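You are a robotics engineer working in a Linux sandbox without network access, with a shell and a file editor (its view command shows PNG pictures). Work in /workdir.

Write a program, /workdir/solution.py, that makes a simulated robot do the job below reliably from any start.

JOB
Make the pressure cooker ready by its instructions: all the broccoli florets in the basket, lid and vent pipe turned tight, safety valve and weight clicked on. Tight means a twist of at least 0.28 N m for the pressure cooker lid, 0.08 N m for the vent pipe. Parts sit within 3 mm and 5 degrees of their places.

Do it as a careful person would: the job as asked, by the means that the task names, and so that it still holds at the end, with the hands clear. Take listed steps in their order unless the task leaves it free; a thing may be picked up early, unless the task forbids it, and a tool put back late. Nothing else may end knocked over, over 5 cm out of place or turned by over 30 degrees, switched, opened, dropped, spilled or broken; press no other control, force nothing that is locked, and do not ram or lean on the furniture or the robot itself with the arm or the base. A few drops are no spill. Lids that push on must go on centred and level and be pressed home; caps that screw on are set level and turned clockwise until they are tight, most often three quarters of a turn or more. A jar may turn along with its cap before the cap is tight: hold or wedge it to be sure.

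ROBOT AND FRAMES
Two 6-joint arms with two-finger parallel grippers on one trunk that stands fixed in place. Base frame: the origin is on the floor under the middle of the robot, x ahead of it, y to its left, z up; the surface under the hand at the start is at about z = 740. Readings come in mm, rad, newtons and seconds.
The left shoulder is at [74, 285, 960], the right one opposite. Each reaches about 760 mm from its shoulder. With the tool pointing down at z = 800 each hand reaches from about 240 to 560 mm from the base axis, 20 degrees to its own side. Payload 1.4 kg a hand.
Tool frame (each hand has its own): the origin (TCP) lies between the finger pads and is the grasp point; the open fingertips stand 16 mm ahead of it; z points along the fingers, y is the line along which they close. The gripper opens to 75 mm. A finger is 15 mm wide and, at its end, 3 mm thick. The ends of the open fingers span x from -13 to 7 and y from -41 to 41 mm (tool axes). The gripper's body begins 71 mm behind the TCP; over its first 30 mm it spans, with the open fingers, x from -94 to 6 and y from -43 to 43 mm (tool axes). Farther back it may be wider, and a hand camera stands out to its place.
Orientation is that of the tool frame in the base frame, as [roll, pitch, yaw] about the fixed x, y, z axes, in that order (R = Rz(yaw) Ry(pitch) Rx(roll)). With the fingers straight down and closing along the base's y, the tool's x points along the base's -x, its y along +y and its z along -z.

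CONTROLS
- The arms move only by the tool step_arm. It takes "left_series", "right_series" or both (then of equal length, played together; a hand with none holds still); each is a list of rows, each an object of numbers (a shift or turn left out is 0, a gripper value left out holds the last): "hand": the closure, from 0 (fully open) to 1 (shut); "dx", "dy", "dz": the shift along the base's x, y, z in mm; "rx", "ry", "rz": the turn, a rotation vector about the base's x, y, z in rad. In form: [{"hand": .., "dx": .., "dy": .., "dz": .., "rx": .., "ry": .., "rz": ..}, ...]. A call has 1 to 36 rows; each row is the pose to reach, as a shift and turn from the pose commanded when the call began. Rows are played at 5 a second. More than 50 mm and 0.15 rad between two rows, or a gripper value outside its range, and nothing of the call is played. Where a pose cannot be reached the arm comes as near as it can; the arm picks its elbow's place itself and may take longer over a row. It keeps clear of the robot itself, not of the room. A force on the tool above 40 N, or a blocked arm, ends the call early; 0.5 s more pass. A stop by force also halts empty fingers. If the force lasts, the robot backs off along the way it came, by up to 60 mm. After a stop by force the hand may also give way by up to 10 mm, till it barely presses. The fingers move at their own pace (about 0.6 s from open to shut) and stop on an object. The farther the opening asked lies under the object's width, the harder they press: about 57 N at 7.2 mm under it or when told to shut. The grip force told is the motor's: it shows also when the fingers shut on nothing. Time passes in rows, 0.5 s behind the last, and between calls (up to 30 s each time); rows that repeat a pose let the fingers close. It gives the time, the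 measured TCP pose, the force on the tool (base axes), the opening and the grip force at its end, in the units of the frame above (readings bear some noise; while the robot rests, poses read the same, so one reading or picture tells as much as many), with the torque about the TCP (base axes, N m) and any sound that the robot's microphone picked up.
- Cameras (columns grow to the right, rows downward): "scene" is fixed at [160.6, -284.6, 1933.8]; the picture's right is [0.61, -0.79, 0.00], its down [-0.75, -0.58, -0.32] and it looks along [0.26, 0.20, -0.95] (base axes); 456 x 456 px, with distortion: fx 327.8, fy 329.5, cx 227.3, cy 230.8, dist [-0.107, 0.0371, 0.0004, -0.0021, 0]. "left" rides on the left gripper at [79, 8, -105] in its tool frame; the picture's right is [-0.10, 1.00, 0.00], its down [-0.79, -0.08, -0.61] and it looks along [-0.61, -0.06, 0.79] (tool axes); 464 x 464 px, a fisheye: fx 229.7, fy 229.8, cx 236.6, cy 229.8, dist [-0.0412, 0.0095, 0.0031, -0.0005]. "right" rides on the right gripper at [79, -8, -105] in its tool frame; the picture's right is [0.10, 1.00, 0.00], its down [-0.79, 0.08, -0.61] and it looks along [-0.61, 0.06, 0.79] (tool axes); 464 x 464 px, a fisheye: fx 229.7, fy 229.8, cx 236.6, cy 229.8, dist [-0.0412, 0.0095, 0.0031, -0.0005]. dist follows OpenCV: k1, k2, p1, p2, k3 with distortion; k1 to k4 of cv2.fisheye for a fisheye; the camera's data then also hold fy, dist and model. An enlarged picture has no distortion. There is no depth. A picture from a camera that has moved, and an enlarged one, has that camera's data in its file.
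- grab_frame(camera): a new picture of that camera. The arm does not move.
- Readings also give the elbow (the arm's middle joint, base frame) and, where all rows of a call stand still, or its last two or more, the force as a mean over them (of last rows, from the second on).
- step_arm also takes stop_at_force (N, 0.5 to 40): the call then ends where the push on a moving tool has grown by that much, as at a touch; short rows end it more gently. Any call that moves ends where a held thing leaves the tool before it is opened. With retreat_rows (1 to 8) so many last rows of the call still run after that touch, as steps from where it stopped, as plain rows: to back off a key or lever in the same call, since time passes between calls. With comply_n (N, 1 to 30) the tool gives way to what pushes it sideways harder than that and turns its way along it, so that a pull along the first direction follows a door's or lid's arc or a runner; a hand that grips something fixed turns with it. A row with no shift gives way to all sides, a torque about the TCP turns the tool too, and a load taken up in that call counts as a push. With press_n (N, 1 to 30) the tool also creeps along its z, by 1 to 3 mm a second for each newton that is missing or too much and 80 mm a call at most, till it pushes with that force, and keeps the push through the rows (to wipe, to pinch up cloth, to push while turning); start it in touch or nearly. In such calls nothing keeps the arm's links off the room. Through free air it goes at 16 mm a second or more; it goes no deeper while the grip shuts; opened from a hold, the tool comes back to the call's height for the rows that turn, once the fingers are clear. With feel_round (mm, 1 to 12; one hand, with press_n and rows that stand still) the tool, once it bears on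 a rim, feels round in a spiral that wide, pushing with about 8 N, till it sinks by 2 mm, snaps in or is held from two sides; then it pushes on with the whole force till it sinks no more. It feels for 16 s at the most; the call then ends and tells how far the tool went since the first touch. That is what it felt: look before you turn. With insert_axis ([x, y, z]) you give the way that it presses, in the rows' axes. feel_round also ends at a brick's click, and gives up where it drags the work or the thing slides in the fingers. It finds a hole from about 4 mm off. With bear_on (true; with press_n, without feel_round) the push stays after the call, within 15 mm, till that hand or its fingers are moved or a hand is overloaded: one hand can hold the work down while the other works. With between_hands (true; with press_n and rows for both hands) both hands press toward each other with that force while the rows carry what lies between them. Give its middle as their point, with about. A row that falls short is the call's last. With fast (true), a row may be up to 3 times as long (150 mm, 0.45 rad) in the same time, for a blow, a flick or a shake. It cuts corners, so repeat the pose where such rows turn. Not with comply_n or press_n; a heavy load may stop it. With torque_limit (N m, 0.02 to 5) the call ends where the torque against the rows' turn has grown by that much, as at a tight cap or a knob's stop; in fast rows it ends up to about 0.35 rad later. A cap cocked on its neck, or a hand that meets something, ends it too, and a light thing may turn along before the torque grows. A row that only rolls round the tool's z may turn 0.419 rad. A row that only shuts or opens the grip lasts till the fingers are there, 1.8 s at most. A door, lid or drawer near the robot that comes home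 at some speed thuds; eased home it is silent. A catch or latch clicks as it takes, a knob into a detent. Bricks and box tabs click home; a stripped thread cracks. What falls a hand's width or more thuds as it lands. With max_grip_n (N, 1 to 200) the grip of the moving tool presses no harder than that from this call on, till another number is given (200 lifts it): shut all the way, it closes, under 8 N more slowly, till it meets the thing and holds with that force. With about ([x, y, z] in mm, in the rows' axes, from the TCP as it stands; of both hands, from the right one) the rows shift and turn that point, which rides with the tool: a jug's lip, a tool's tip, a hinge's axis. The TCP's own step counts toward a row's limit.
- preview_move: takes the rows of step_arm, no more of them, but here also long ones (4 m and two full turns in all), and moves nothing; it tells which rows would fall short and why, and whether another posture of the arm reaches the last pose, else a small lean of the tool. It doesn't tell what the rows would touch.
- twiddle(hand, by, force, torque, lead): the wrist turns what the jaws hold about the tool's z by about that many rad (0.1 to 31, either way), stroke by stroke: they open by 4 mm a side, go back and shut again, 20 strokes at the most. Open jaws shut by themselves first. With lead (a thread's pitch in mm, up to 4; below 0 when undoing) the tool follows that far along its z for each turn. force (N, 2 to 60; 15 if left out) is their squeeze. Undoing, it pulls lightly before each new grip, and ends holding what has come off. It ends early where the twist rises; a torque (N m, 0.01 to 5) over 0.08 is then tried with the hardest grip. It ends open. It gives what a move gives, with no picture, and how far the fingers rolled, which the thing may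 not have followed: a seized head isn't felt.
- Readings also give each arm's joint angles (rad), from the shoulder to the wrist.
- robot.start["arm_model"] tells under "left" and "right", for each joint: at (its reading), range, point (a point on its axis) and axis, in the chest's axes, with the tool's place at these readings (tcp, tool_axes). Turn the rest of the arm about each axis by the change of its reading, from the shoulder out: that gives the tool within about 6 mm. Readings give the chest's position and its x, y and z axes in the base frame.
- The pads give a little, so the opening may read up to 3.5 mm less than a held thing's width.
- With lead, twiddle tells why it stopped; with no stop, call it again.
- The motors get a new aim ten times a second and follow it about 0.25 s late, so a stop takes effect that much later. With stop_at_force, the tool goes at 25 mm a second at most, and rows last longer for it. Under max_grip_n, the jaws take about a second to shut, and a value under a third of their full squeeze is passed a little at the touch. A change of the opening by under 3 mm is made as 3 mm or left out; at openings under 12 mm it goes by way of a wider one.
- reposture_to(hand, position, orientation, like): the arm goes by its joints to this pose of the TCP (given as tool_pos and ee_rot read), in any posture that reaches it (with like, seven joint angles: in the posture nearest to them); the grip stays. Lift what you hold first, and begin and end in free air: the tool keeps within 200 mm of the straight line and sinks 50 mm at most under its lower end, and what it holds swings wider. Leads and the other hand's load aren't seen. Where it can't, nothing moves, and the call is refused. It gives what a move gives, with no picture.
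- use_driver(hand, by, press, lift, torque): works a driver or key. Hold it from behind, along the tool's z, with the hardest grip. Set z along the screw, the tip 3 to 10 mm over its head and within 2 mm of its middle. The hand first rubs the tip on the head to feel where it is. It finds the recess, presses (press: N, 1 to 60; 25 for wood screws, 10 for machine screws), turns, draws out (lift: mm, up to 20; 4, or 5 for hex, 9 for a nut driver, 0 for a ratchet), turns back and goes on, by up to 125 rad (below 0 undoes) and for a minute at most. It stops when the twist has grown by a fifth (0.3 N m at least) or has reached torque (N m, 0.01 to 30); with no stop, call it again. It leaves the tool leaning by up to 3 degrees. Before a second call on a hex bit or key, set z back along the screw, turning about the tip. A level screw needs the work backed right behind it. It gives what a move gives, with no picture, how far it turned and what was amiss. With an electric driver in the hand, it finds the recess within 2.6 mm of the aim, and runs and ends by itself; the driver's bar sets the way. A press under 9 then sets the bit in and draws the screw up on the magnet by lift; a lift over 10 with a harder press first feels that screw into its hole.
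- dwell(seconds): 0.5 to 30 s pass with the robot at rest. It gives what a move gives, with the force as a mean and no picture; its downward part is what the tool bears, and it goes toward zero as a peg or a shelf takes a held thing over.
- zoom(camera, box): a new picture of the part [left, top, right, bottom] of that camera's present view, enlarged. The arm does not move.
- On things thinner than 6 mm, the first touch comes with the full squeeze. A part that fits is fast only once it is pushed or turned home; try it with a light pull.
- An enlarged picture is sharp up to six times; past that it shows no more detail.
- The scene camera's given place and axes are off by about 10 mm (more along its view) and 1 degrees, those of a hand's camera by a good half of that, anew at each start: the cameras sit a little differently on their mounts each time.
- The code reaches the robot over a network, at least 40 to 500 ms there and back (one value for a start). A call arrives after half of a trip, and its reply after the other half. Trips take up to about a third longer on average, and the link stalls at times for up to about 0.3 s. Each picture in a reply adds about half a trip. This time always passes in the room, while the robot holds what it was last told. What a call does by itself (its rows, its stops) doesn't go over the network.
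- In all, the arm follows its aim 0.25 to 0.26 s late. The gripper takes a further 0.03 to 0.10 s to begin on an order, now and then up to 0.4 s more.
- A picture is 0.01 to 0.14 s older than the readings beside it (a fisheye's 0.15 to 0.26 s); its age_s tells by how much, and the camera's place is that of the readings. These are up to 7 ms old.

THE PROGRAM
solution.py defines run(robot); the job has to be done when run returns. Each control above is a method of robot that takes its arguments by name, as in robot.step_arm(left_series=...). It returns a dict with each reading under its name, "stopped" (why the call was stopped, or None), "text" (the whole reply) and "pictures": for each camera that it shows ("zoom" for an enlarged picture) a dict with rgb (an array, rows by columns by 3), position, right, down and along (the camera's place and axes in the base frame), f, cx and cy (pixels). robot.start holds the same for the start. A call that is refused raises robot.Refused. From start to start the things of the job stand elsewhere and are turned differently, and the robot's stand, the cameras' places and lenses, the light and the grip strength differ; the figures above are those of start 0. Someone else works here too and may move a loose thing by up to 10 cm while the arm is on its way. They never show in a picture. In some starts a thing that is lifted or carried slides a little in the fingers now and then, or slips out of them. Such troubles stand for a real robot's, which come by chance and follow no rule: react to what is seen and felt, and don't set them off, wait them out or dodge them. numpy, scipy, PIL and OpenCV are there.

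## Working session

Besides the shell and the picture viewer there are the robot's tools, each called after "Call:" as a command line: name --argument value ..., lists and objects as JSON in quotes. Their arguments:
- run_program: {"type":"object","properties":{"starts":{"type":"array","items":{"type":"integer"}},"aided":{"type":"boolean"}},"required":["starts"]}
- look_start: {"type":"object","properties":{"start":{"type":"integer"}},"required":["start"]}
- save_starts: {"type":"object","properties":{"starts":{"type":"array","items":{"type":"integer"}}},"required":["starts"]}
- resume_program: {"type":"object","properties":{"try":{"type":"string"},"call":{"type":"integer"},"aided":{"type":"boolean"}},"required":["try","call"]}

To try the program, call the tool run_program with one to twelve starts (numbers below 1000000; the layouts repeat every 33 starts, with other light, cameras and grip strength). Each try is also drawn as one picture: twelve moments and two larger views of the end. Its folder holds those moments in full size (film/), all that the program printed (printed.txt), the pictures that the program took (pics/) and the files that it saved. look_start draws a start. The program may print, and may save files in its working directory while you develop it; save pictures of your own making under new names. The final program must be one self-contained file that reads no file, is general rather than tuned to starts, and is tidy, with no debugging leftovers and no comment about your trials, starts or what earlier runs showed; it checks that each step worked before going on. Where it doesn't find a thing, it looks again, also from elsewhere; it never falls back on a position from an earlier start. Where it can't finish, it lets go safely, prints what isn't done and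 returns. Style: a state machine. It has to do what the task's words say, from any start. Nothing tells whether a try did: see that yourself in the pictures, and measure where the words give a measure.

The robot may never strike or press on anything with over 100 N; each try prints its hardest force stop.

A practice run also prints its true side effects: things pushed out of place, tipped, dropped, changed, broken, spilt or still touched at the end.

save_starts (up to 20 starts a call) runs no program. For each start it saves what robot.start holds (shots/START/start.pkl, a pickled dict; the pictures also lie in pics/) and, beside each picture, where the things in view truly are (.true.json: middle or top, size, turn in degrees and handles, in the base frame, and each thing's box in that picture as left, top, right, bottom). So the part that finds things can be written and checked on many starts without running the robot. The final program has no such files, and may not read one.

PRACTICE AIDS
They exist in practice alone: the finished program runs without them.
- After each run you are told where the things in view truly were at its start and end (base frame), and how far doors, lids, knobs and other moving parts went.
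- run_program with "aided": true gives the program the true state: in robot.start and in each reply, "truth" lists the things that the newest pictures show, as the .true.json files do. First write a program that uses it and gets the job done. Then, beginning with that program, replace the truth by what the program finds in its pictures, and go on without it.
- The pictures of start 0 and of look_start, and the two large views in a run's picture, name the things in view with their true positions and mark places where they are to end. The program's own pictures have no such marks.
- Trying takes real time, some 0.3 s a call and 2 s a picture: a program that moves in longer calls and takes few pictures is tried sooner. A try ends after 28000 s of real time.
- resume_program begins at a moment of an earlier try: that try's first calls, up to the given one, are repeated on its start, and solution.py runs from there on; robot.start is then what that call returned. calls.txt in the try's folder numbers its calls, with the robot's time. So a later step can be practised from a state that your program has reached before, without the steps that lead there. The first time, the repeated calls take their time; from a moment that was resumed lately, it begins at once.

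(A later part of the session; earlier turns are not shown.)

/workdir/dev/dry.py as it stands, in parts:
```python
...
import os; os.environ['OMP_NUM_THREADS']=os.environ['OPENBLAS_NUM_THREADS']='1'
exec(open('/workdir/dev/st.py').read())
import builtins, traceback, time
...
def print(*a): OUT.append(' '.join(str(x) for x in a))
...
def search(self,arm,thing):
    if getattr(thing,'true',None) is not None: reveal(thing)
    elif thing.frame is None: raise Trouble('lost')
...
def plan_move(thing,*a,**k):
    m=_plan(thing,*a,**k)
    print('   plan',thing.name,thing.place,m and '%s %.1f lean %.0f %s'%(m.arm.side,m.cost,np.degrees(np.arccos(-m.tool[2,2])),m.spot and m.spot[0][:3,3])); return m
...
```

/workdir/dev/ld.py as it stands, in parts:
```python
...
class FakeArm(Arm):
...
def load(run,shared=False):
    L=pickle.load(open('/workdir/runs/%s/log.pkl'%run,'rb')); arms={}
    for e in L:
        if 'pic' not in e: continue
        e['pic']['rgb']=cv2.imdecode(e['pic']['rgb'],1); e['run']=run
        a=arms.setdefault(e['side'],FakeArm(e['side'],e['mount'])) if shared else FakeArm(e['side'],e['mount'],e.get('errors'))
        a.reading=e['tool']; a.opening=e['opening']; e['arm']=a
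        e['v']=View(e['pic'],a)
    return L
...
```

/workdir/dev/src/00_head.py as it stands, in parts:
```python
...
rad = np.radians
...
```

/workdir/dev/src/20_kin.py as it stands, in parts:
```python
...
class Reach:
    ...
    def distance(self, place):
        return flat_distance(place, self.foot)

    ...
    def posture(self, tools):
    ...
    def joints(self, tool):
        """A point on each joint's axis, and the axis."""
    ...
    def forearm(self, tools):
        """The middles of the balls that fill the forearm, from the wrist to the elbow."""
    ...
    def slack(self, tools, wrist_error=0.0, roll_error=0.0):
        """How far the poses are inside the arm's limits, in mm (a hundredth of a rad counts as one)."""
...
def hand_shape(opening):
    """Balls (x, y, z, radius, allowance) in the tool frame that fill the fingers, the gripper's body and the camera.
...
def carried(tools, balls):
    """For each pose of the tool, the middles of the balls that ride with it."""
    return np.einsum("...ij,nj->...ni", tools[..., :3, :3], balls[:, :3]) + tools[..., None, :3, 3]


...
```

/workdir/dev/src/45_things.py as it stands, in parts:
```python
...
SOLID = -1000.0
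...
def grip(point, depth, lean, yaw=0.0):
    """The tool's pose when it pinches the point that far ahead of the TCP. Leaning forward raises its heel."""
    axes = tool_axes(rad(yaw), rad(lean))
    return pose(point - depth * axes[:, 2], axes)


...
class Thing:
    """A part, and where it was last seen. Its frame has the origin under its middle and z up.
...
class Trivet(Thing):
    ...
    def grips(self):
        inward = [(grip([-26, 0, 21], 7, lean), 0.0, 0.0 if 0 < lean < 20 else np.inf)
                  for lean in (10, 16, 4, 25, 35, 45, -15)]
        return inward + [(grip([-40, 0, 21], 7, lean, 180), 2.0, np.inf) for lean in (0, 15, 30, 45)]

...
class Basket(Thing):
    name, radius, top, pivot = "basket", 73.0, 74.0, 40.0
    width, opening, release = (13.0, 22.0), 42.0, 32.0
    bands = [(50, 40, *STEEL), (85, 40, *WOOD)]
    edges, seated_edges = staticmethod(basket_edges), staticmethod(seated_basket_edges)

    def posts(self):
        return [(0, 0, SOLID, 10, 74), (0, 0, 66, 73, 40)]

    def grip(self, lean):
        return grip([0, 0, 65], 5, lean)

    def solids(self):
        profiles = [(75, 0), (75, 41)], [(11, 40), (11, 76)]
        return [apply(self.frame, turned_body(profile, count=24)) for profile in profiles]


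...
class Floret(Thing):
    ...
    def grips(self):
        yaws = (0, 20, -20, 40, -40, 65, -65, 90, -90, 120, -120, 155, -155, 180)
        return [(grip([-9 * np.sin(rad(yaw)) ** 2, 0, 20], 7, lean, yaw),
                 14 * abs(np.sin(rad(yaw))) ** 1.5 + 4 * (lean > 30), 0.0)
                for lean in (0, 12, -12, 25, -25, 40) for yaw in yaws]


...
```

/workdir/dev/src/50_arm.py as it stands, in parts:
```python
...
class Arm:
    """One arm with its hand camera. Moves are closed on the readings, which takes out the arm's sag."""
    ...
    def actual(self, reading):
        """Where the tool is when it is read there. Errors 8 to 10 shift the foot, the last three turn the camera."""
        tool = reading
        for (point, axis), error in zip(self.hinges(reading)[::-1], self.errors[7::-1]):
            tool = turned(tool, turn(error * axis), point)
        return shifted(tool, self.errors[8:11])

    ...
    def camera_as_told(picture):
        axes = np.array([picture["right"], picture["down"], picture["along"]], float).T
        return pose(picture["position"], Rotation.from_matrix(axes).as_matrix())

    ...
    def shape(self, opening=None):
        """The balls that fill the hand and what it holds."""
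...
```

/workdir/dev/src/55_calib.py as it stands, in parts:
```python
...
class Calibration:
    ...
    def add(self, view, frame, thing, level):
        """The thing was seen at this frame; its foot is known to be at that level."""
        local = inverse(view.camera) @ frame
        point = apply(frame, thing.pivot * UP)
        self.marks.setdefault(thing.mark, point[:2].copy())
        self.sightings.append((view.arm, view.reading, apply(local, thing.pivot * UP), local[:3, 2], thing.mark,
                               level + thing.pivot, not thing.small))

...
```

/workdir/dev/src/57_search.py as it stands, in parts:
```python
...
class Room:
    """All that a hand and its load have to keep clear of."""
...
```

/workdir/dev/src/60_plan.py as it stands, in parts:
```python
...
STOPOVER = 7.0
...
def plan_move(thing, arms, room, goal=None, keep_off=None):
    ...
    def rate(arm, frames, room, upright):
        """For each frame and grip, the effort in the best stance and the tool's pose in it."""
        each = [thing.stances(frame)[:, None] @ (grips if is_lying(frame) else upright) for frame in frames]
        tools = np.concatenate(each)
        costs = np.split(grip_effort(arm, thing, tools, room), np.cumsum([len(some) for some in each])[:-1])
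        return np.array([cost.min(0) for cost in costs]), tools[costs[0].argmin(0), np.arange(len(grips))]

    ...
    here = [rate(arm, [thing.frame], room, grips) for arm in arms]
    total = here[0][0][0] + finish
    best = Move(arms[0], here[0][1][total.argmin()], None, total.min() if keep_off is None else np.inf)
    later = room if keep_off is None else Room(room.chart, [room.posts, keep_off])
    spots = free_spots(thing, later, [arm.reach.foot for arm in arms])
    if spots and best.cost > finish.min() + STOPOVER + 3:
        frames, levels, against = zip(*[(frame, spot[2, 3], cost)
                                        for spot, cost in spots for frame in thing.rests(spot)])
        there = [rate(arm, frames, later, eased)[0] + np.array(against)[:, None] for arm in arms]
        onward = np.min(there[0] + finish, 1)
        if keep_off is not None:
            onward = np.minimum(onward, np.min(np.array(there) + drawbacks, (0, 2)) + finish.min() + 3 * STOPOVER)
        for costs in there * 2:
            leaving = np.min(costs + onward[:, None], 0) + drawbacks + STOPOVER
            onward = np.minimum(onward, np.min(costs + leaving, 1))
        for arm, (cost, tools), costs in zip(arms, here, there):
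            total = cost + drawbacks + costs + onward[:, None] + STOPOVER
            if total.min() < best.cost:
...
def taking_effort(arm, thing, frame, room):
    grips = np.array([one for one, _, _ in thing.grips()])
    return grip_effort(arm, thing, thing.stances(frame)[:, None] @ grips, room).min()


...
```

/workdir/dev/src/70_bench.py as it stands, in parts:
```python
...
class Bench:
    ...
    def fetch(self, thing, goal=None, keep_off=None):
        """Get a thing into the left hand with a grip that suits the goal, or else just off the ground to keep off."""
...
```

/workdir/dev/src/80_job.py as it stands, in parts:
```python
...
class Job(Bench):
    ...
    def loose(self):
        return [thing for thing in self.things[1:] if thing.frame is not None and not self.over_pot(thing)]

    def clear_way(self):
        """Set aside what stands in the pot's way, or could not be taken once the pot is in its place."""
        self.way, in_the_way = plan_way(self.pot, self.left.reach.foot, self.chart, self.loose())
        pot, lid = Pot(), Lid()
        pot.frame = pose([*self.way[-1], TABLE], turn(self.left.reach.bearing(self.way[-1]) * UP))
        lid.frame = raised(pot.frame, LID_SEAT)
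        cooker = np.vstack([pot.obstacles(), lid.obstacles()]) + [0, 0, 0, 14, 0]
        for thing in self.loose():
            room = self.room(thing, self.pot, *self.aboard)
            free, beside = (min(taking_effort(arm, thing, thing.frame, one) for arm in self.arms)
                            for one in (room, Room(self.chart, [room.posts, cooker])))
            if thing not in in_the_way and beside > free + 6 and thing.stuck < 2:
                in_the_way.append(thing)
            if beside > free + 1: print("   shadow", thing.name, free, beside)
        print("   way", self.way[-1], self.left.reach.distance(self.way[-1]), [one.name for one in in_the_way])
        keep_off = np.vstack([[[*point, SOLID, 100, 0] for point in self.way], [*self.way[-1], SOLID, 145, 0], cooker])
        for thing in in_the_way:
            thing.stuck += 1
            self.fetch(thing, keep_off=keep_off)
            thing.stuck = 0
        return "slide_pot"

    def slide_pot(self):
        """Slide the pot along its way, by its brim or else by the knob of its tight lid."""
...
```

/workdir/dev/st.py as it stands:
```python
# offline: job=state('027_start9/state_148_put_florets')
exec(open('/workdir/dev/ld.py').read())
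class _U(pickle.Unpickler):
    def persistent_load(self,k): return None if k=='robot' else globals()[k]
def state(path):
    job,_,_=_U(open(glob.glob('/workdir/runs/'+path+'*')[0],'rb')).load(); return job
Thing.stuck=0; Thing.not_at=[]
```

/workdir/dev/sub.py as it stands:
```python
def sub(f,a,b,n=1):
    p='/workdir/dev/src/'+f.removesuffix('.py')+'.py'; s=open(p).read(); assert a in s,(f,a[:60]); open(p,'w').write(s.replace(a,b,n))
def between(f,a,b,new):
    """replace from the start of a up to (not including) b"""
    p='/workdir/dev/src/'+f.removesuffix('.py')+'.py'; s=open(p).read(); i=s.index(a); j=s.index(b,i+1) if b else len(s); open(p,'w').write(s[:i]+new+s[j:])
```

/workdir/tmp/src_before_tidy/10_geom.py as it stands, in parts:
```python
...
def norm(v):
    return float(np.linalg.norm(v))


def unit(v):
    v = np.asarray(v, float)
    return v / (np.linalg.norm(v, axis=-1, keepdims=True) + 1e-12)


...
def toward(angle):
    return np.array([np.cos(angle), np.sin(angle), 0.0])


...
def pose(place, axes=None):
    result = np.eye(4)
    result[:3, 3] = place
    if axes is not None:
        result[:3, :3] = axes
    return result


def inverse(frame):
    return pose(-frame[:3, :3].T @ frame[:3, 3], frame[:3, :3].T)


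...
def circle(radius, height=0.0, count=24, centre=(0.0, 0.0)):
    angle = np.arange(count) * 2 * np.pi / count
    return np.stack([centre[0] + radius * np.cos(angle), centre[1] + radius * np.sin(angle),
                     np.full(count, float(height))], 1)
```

```bash
cd /workdir && cat > tmp/ed.py <<'EOF'
import sys; sys.path.insert(0,'/workdir/dev')
from sub import *
# far-reaching grips
sub('45_things','''    width, opening, release = (13.0, 22.0), 42.0, 32.0
''','''    width, opening, release = (13.0, 22.0), 42.0, 32.0
    leans = Thing.leans + (52, 58, 64)
''')
sub('45_things','''        return grip([0, 0, 65], 5, lean)
''','''        return grip([0, 0, 65], 5, lean)

    def unfitness(self, lean):
        return np.inf if lean > 45 else 0.0
''')
sub('45_things','for lean in (10, 16, 4, 25, 35, 45, -15)]','for lean in (10, 16, 4, 25, 35, 45, 52, -15)]')
sub('45_things','''14 * abs(np.sin(rad(yaw))) ** 1.5 + 4 * (lean > 30), 0.0)
                for lean in (0, 12, -12, 25, -25, 40) for yaw in yaws]''','''14 * abs(np.sin(rad(yaw))) ** 1.5 + 0.4 * max(lean - 30, 0), np.inf if lean > 40 else 0.0)
                for lean in (0, 12, -12, 25, -25, 40, 50) for yaw in yaws]''')
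# reserve of reach at stopovers
sub('60_plan','''        there = [rate(arm, frames, later, eased)[0] + np.array(against)[:, None] for arm in arms]
''','''        far = np.array([[max(arm.reach.distance(frame[:3, 3]) - 560, 0) / 20 for frame in frames] for arm in arms])
        there = [rate(arm, frames, later, eased)[0] + (against + some)[:, None] for arm, some in zip(arms, far)]
''')
between('80_job','''        for thing in self.loose():
            room = self.room(thing, self.pot''','''        return "slide_pot"''','''        keep_off = np.vstack([[[*point, SOLID, 100, 0] for point in self.way], [*self.way[-1], SOLID, 145, 0], cooker])
        print("   way", self.way[-1], self.left.reach.distance(self.way[-1]), [one.name for one in in_the_way])
        for thing in in_the_way + [other for other in self.loose() if other not in in_the_way]:
            if thing in in_the_way or thing.stuck < 2 and self.overshadowed(thing, cooker, keep_off):
                thing.stuck += 1
                self.fetch(thing, keep_off=keep_off)
                thing.stuck = 0
''')
sub('80_job','''    def clear_way(self):''','''    def overshadowed(self, thing, cooker, keep_off):
        """Whether the cooker would so hinder taking a thing that it had better be set aside."""
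        room = self.room(thing, self.pot, *self.aboard)
        free, beside = (min(taking_effort(arm, thing, thing.frame, one) for arm in self.arms)
                        for one in (room, Room(self.chart, [room.posts, cooker])))
        if beside > free + 1: print("   shadow", thing.name, free, beside)
        move = beside > free + 6 and plan_move(thing, self.arms, self.room(thing), None, keep_off)
        return bool(move) and move.cost < beside + STOPOVER

    def clear_way(self):''')
EOF
python3 tmp/ed.py; time python3 dev/dry.py - 2
```

```text
3 0 Done. {'the left arm finds no clear way.': 1}
10 0 Done. {'the left arm finds no clear way.': 2}
11 0 Done. {'there is no way to take the safety valve.': 1, 'there is no way to take the weight.': 1}
44 of 44 mean moves 190.9090909090909 layouts [1, 2, 3, 4, 5, 9, 10, 11, 12, 13, 14, 15, 16, 17, 18, 19, 20, 21, 22, 25, 28, 30]
real	8m46.919s
user	16m58.195s
sys	0m14.539s
```

```bash
cd /workdir && for f in 3_0 10_0 11_0; do echo "== $f"; grep -B3 -A4 'Trouble: th.*\(way\)' tmp/dry/$f.txt | cut -c1-150 | head -26; done
```

```text
== 3_0
Trouble: the left arm was stopped: slip.
   plan safety valve [407.74 514.26 740.  ] left 18.1 lean 36 [337. 222. 748.]
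   route merit -18.003513278614605 [ 3.51 25.  ] [339.46 215.25 796.89]
Trouble: the left arm finds no clear way.
   plan safety valve [436. 555. 740.] left 1.0 lean 0 None
   plan weight [ 393.24 -226.33  740.  ] right 11.6 lean 0 [319. -75. 740.]
   plan weight [319. -75. 740.] left 1.6 lean 0 None
Done.
== 10_0
   plan safety valve [288.99 398.2  749.  ] left 27.6 lean 0 [380.07 616.07 749.  ]
   plan safety valve [380.07 616.07 749.  ] left 16.5 lean 48 [274.  42. 748.]
   route merit -23.884044244131815 [29. 25.] [282.92  45.25 796.17]
Trouble: the left arm finds no clear way.
   plan safety valve [380.07 616.07 749.  ] left 17.7 lean 48 [274.  87. 748.]
   route merit -18.555487573280903 [29.   12.04] [282.92  90.25 796.17]
Trouble: the left arm finds no clear way.
   plan safety valve [380.07 616.07 749.  ] left 19.0 lean 48 [274. 177. 748.]
   route merit -6.452507845836408 [29. 25.] [275.65 167.65 796.17]
   plan safety valve [274. 177. 748.] left 0.0 lean 0 None
   plan weight [ 333.68 -319.08  740.  ] right 13.2 lean 0 [265. -75. 740.]
== 11_0
SLIP safety valve [515.15 380.95 749.  ]
Trouble: the left arm was stopped: slip.
   plan safety valve [515.15 380.95 749.  ] None
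Trouble: there is no way to take the safety valve.
   way [424. 264.] 365.96509396389155 []
   shadow safety valve 1.3307864229998292 5.843961847802835
   plan safety valve [515.15 380.95 749.  ] left 18.6 lean 48 [436.  60. 748.]
   plan safety valve [436.  60. 748.] left 0.9 lean 0 None
--
SLIP weight [410.44 155.17 763.  ]
Trouble: the left arm was stopped: slip.
   plan weight [410.44 155.17 763.  ] None
Trouble: there is no way to take the weight.
   way [424. 300.] 364.2000137287202 []
   shadow weight 0.5398527825939015 7.124838965455022
   plan weight [410.44 155.17 763.  ] None
   plan weight [410.44 155.17 763.  ] left 29.9 lean 15 [447.67  35.67 763.  ]
```

```bash
cd /workdir && grep -H -B1 'route merit' tmp/dry/*.txt | grep -v '^--' | sed 's/tmp.dry.//; s/  */ /g' | cut -c1-120 | head -40; grep -h 'route merit' runs/04[3-7]*/debug.txt | wc -l;  grep -H 'route merit' runs/04[3-7]*/debug.txt | sed 's/  */ /g' | cut -c6-110 | head -20
```

```text
10_0.txt- plan safety valve [380.07 616.07 749. ] left 16.5 lean 48 [274. 42. 748.]
10_0.txt: route merit -23.884044244131815 [29. 25.] [282.92 45.25 796.17]
10_0.txt- plan safety valve [380.07 616.07 749. ] left 17.7 lean 48 [274. 87. 748.]
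10_0.txt: route merit -18.555487573280903 [29. 12.04] [282.92 90.25 796.17]
10_0.txt- plan safety valve [380.07 616.07 749. ] left 19.0 lean 48 [274. 177. 748.]
10_0.txt: route merit -6.452507845836408 [29. 25.] [275.65 167.65 796.17]
17_1.txt- plan lid [623.55 427.02 740. ] left 12.7 lean 38 [463. 123. 740.]
17_1.txt: route merit -2.6763607116662413 [-3.11 25. ] [461.26 123.63 814.36]
3_0.txt- plan safety valve [407.74 514.26 740. ] left 18.1 lean 36 [337. 222. 748.]
3_0.txt: route merit -18.003513278614605 [ 3.51 25. ] [339.46 215.25 796.89]
1
043_start52/debug.txt: route merit -24.105843113227706 [21.6 26.8] [356.5 370.5 799.5]
```

```bash
cd /workdir && (SLIP=.15 PUSH=.15 nohup python3 dev/dry.py - 2,5 > tmp/dry_stress.txt 2>&1 &) ; ls runs/045_start28/pics | grep png | sed 's/.png//; s/_left/L/; s/_right/R/; s/_zoom/z/' | tr '\n' ' '; cat runs/045_start28/printed.txt; head -3 runs/045_start28/calls.txt; grep -v 'step_arm$\|zoom$\|grab_frame$' runs/045_start28/calls.txt | head
```

```text
000L 000R 000_scene 004L 005z 007L 008z 011L 012z 015L 016z 018L 019z 024R 025z 028R 029z 031R 032z 035R 036z 038R 039z 044L 049L 054L 058L 066L 070L 078L 080L 090z 092z 097z 114L 118L 131L 134L 138L 145L 147L 150L 163L 178L 180L 184L 191L 194L 199L 211L 226L 228z 231z 235z 243L 247L 257L 260z 262z 265z 281z 285z 292L 302L 307z 310z 325z 329z 338L 342L 344L 355L 357L 360R 364R 369R 371R 381L 385L 391L 394L 398L 404L 406L 410L 416L 419L 423L 431L 434L 439L 448L 451z 454z 458z 464z 469z 480z 489L 492z 495z 500z 502L 503z 506z 508z 510z 514L 515z 519L 520z 522z 525z 536z 540z 550z 552z 562z 566z 576z 579z 590L 592L 593z 596z 598z 601z 607z 609L 610z 612z 615z 617z 623L 624z 628L 629z 638L 639z 642z 644z 648z 655z 657z 666z 670z 676z 679L 680z 682z 684z 687z 691L 692z 696L 697z 704L 705z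 Trouble: the right arm was stopped: stopped in row 6 (right hand): the arm was blocked (forearm on something outside); the commanded pose is now the measured one.
Done.
1 2.1 s step_arm
2 5.2 s step_arm
3 5.5 s grab_frame
```

View /workdir/runs/045_start28/film.png

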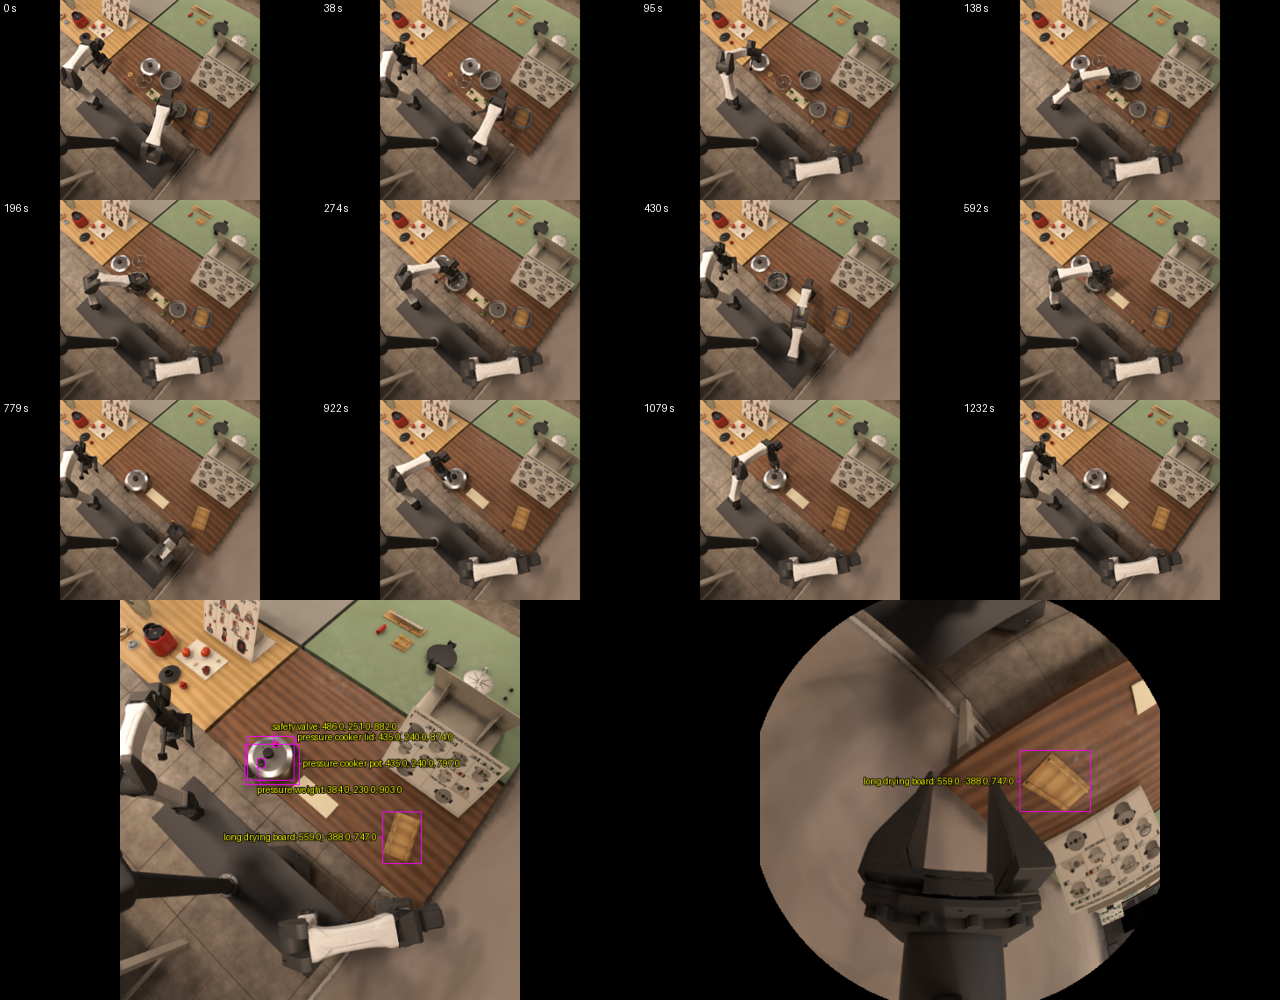

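```bash
cd /workdir && python3 - <<'EOF'
import cv2,glob,json,numpy as np
np.set_printoptions(precision=2,suppress=True)
d='runs/045_start28/'
a=[cv2.resize(cv2.imread(f),(600,600),interpolation=cv2.INTER_CUBIC) for f in sorted(glob.glob(d+'film/*.png'))[8:9]]
a+=[cv2.resize(cv2.imread(d+'pics/%s.png'%n),(300,300)) for n in ('458_zoom','464_zoom','469_zoom','480_zoom')]
cv2.imwrite('tmp/a.png',np.hstack([a[0],np.vstack([np.hstack(a[1:3]),np.hstack(a[3:5])])]))
for n in ('451_zoom','454_zoom','458_zoom','464_zoom','469_zoom','480_zoom','489_left','492_zoom'):
    j=json.load(open(d+'pics/%s.json'%n)); print(n,j['position'],j['along'],j.get('t'))
EOF
awk '$2>735 && $2<850' runs/045_start28/calls.txt | sed 's/ s step_arm//' | tr '\n' ';'
```

```text
451_zoom [296.1, -246.9, 930.4] [0.6238, 0.2437, -0.7426] None
454_zoom [204.2, -306.1, 823.3] [0.9155, 0.3853, -0.1158] None
458_zoom [236.7, -288.5, 833.9] [0.884, 0.3784, -0.2748] None
464_zoom [244.3, -280.0, 839.3] [0.8817, 0.3852, -0.2726] None
469_zoom [404.9, 46.4, 940.8] [0.1909, -0.0172, -0.9815] None
480_zoom [450.4, -38.2, 936.1] [0.017, 0.1851, -0.9825] None
489_left [418.4, 205.2, 1067.2] [0.1851, 0.5915, -0.7848] None
492_zoom [379.8, -61.3, 947.6] [0.5226, 0.3343, -0.7844] None
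388 735.6;389 737.0;390 738.4;391 738.6 s grab_frame;392 740.5;393 741.9;394 743.4;395 751.0;396 753.0;397 755.0;398 756.7;399 761.4;400 761.6 s grab_frame;401 764.8;402 768.4;403 768.7 s zoom;404 779.0;405 779.2 s zoom;406 781.8;407 783.1;408 784.5;409 784.7 s zoom;410 787.1;411 788.5;412 789.8;413 791.4;414 793.1;415 793.4 s zoom;416 800.7;417 802.0;418 803.4;419 804.8;420 805.0 s zoom;421 807.1;422 808.6;423 810.2;424 812.1;425 813.6;426 815.0;427 816.9;428 825.5;429 828.0;430 828.2 s zoom;431 830.3;432 831.7;433 833.0;434 834.8;435 836.4;436 838.3;437 843.0;438 846.0;439 846.2 s grab_frame;440 849.7;
```

View /workdir/tmp/a.png

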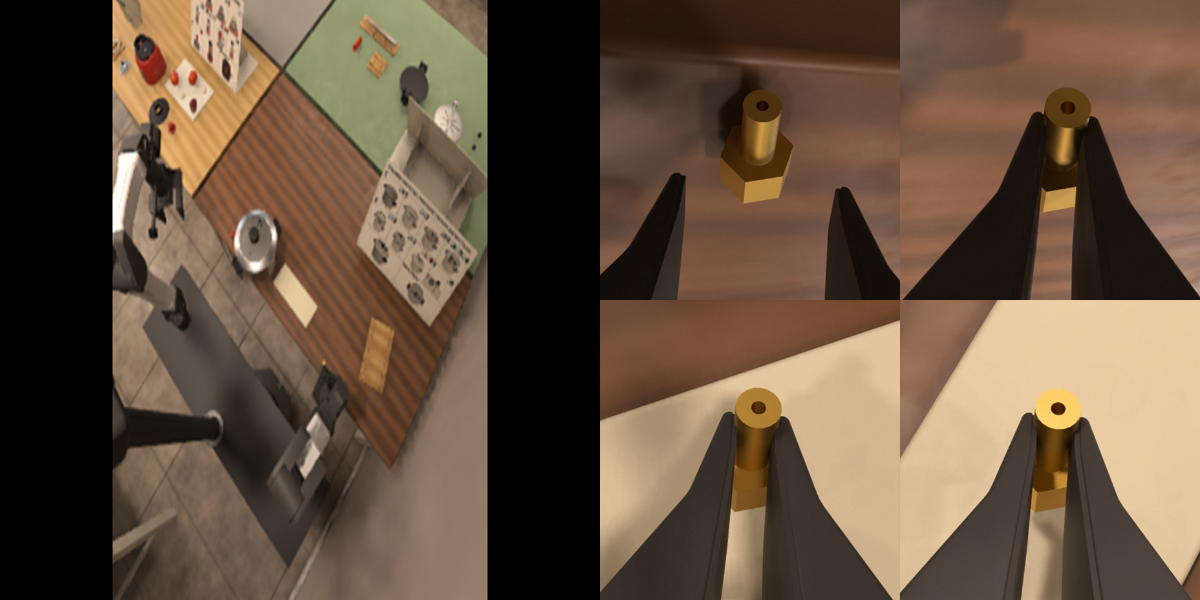

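```bash
cd /workdir && cat > tmp/r3.py <<'EOF'
exec(open('/workdir/dev/st.py').read())
import json
job=state('046_start28/state_032'); arm=job.right
for n in ('469_zoom','480_zoom'):
    j=json.load(open('/workdir/runs/045_start28/pics/%s.json'%n))
    cam=Arm.camera_as_told(j)
    sight=unit(np.array([-79,8,105+12.])); r=unit(np.array([.1,1,0])-sight*(np.array([.1,1,0])@sight))
    local=pose([79,-8,-105],np.array([r,np.cross(sight,r),sight]).T)
    tool=cam@inverse(local)
    p=arm.reach.posture(tool); print(n,tool[:3,3],'z',tool[:3,2],'posture',np.degrees(p[0]),p[1:3],np.degrees(p[3:]),'slack',arm.reach.slack(tool))
    print(arm.reach.forearm(tool[None])[0][[0,2,5]], [j[0] for j in arm.reach.joints(tool)][3:5])
print(job.left.tool[:3,3])
EOF
python3 tmp/r3.py; cat tmp/dry_stress.txt
```

```text
469_zoom [423.97  46.89 810.55] z [ 0.66 -0.24 -0.71] posture 60.74943050508198 [465.74 -62.55] [  8.81 -44.04  91.69] slack 35.96795037558991
[[ 282.04   96.38  970.67]
 [ 240.3    21.84 1024.34]
 [ 177.69  -89.95 1104.83]] [array([282.04,  96.38, 970.67]), array([287.57, 106.25, 897.65])]
480_zoom [455.63 -19.8  805.85] z [-0.24  0.65 -0.72] posture 17.652259142514026 [469.83 -64.87] [ -2.22  43.56 -84.45] slack 48.6115304017857
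[[ 510.44 -156.76  969.17]
 [ 425.79 -183.7  1016.98]
 [ 298.82 -224.1  1088.7 ]] [array([ 510.44, -156.76,  969.17]), array([ 507.71, -157.63,  895.33])]
[ 205.2   448.57 1010.23]
```

```bash
cd /workdir && cat > tmp/r4.py <<'EOF'
import json,cv2,numpy as np
ims=[]
for d in ('045_start28','045_start25','045_start30'):
    d='/workdir/runs/%s/pics/000_scene'%d
    j=json.load(open(d+'.json')); im=cv2.resize(cv2.imread(d+'.png'),None,fx=1,fy=1)
    R=np.array([j['right'],j['down'],j['along']]); K=np.array([[j['f'],0,j['cx']],[0,j.get('fy',j['f']),j['cy']],[0,0,1]])
    def P(X): return cv2.projectPoints((np.array(X,float)-j['position'])@R.T,np.zeros(3),np.zeros(3),K,np.array(j['dist'],float))[0][:,0]
    im=(255*(im/255.)**.7).astype(np.uint8)
    for x in (-100,0,100,200):
        for y in (-100,0,100):
            u=P([[x,y,905]])[0]; cv2.circle(im,tuple(np.round(u).astype(int)),1,(0,255,0) if x or y else (0,0,255),-1)
    for u in P([[0,0,z] for z in range(905,1800,50)]): cv2.circle(im,tuple(np.round(u).astype(int)),1,(0,0,255),-1)
    ims.append(im); print(j['position'])
cv2.imwrite('/workdir/tmp/a.png',np.hstack(ims))
EOF
python3 tmp/r4.py
```

```text
[215.6, -262.8, 1880.8]
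[-93.0, -13.9, 2154.6]
[355.3, 662.3, 1721.5]
```

View /workdir/tmp/a.png

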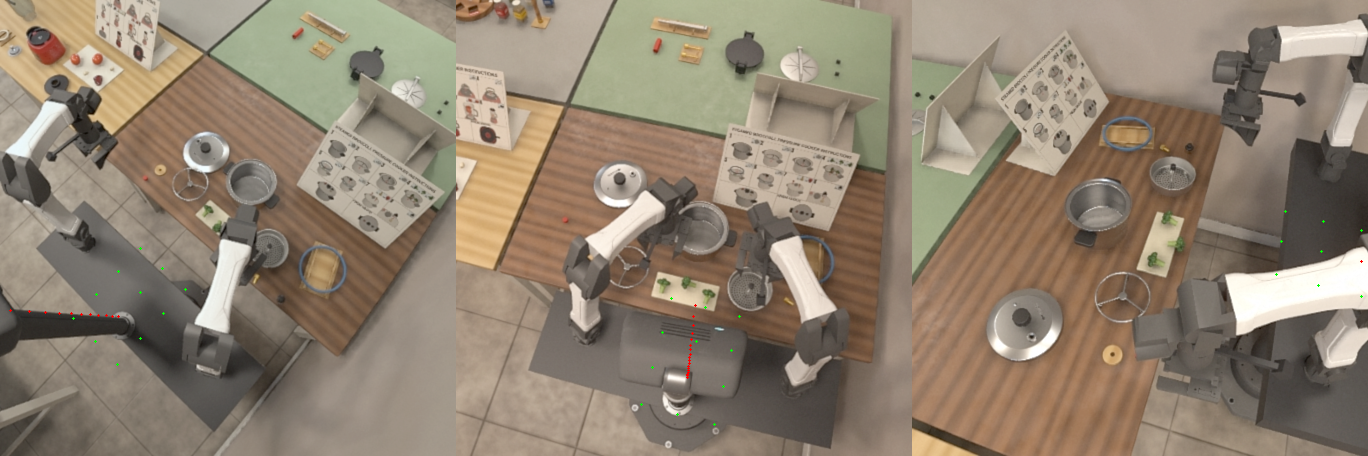

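```bash
cd /workdir && cat > tmp/r5.py <<'EOF'
exec(open('/workdir/dev/st.py').read())
import json,re
ims=[]
cands=[]
for run in ('047_start63','047_start58','047_start36','047_start35','047_start28','044_start54','044_start87','044_start42','044_start43','044_start78','044_start45'):
    L=pickle.load(open('/workdir/runs/%s/log.pkl'%run,'rb'))
    for f in glob.glob('/workdir/runs/%s/film/*.png'%run):
        t=int(re.search(r'_(\d+)s',f).group(1))
        for e in L:
            if abs(e['t']-t)<1.0:
                a=FakeArm(e['side'],e['mount'],e['errors']); tool=a.actual(e['tool']); p=a.reach.posture(tool)
                cands.append((abs(p[5])+2*abs(p[4]),run,f,a,tool,e['opening'],p))
cands.sort(key=lambda c:-c[0]); seen=set()
for _,run,f,a,tool,op,p in cands:
    if f in seen or len(ims)>=6: continue
    seen.add(f)
    j=json.load(open('/workdir/runs/%s/pics/000_scene.json'%run)); im=cv2.imread(f); H,W=im.shape[:2]; im=im[:,(W-H)//2:(W+H)//2]; S=1400/456
    im=cv2.resize(im,(1400,1400),interpolation=cv2.INTER_CUBIC); im=(255*(im/255.)**.55).astype(np.uint8)
    R=np.array([j['right'],j['down'],j['along']]); K=np.array([[j['f'],0,j['cx']],[0,j.get('fy',j['f']),j['cy']],[0,0,1]])
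    def P(X): return (cv2.projectPoints((np.array(X,float)-j['position'])@R.T,np.zeros(3),np.zeros(3),K,np.array(j['dist'],float))[0][:,0]+.5)*S
    def ball(c,r,col): cv2.circle(im,tuple(np.round(P([c])[0]).astype(int)),int(norm(P([c+r*R[0]])[0]-P([c])[0])),col,1)
    b=hand_shape(op)
    for c,r in zip(carried(tool,b),b[:,3]):
        if r>20: ball(c,r,(0,255,0))
    ball(a.reach.forearm(tool[None])[0][0],52,(255,0,0))
    cross,ax=a.reach.joints(tool)[4]; up=np.cross(ax,toward(p[0]+np.pi/2)); ball(cross+46*ax+14*up,40,(0,0,255))
    u=np.clip(np.round(P([cross])[0]).astype(int),215,1185); crop=im[u[1]-215:u[1]+215,u[0]-215:u[0]+215].copy()
    cv2.putText(crop,'%s %s'%(run,np.degrees(p[3:]).round()),(3,14),0,.45,(0,255,255)); ims.append(crop)
cv2.imwrite('tmp/a.png',np.vstack([np.hstack(ims[:3]),np.hstack(ims[3:6])]))
EOF
python3 tmp/r5.py
```

```text
Traceback (most recent call last):
  File "/workdir/tmp/r5.py", line 10, in <module>
    if abs(e['t']-t)<1.0:
           ~~~~~~^~
TypeError: unsupported operand type(s) for -: 'NoneType' and 'int'
```

View /workdir/tmp/a.png

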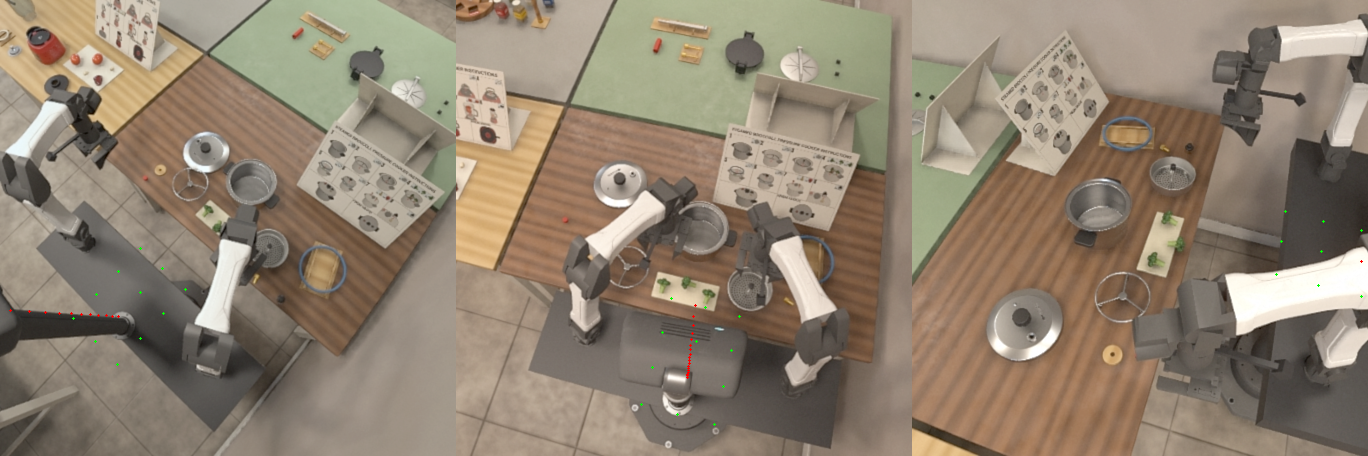

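```bash
cd /workdir; echo; cat tmp/dry_stress.txt | tail -80; ls dev/src; wc -l dev/src/*
```

```text
00_head.py
10_geom.py
20_kin.py
30_view.py
35_fit.py
40_parts.py
45_things.py
50_arm.py
55_calib.py
57_search.py
60_plan.py
70_bench.py
80_job.py
    25 dev/src/00_head.py
   115 dev/src/10_geom.py
   119 dev/src/20_kin.py
    95 dev/src/30_view.py
   195 dev/src/35_fit.py
   112 dev/src/40_parts.py
   421 dev/src/45_things.py
   284 dev/src/50_arm.py
    55 dev/src/55_calib.py
   205 dev/src/57_search.py
   171 dev/src/60_plan.py
   335 dev/src/70_bench.py
   547 dev/src/80_job.py
  2679 total
```

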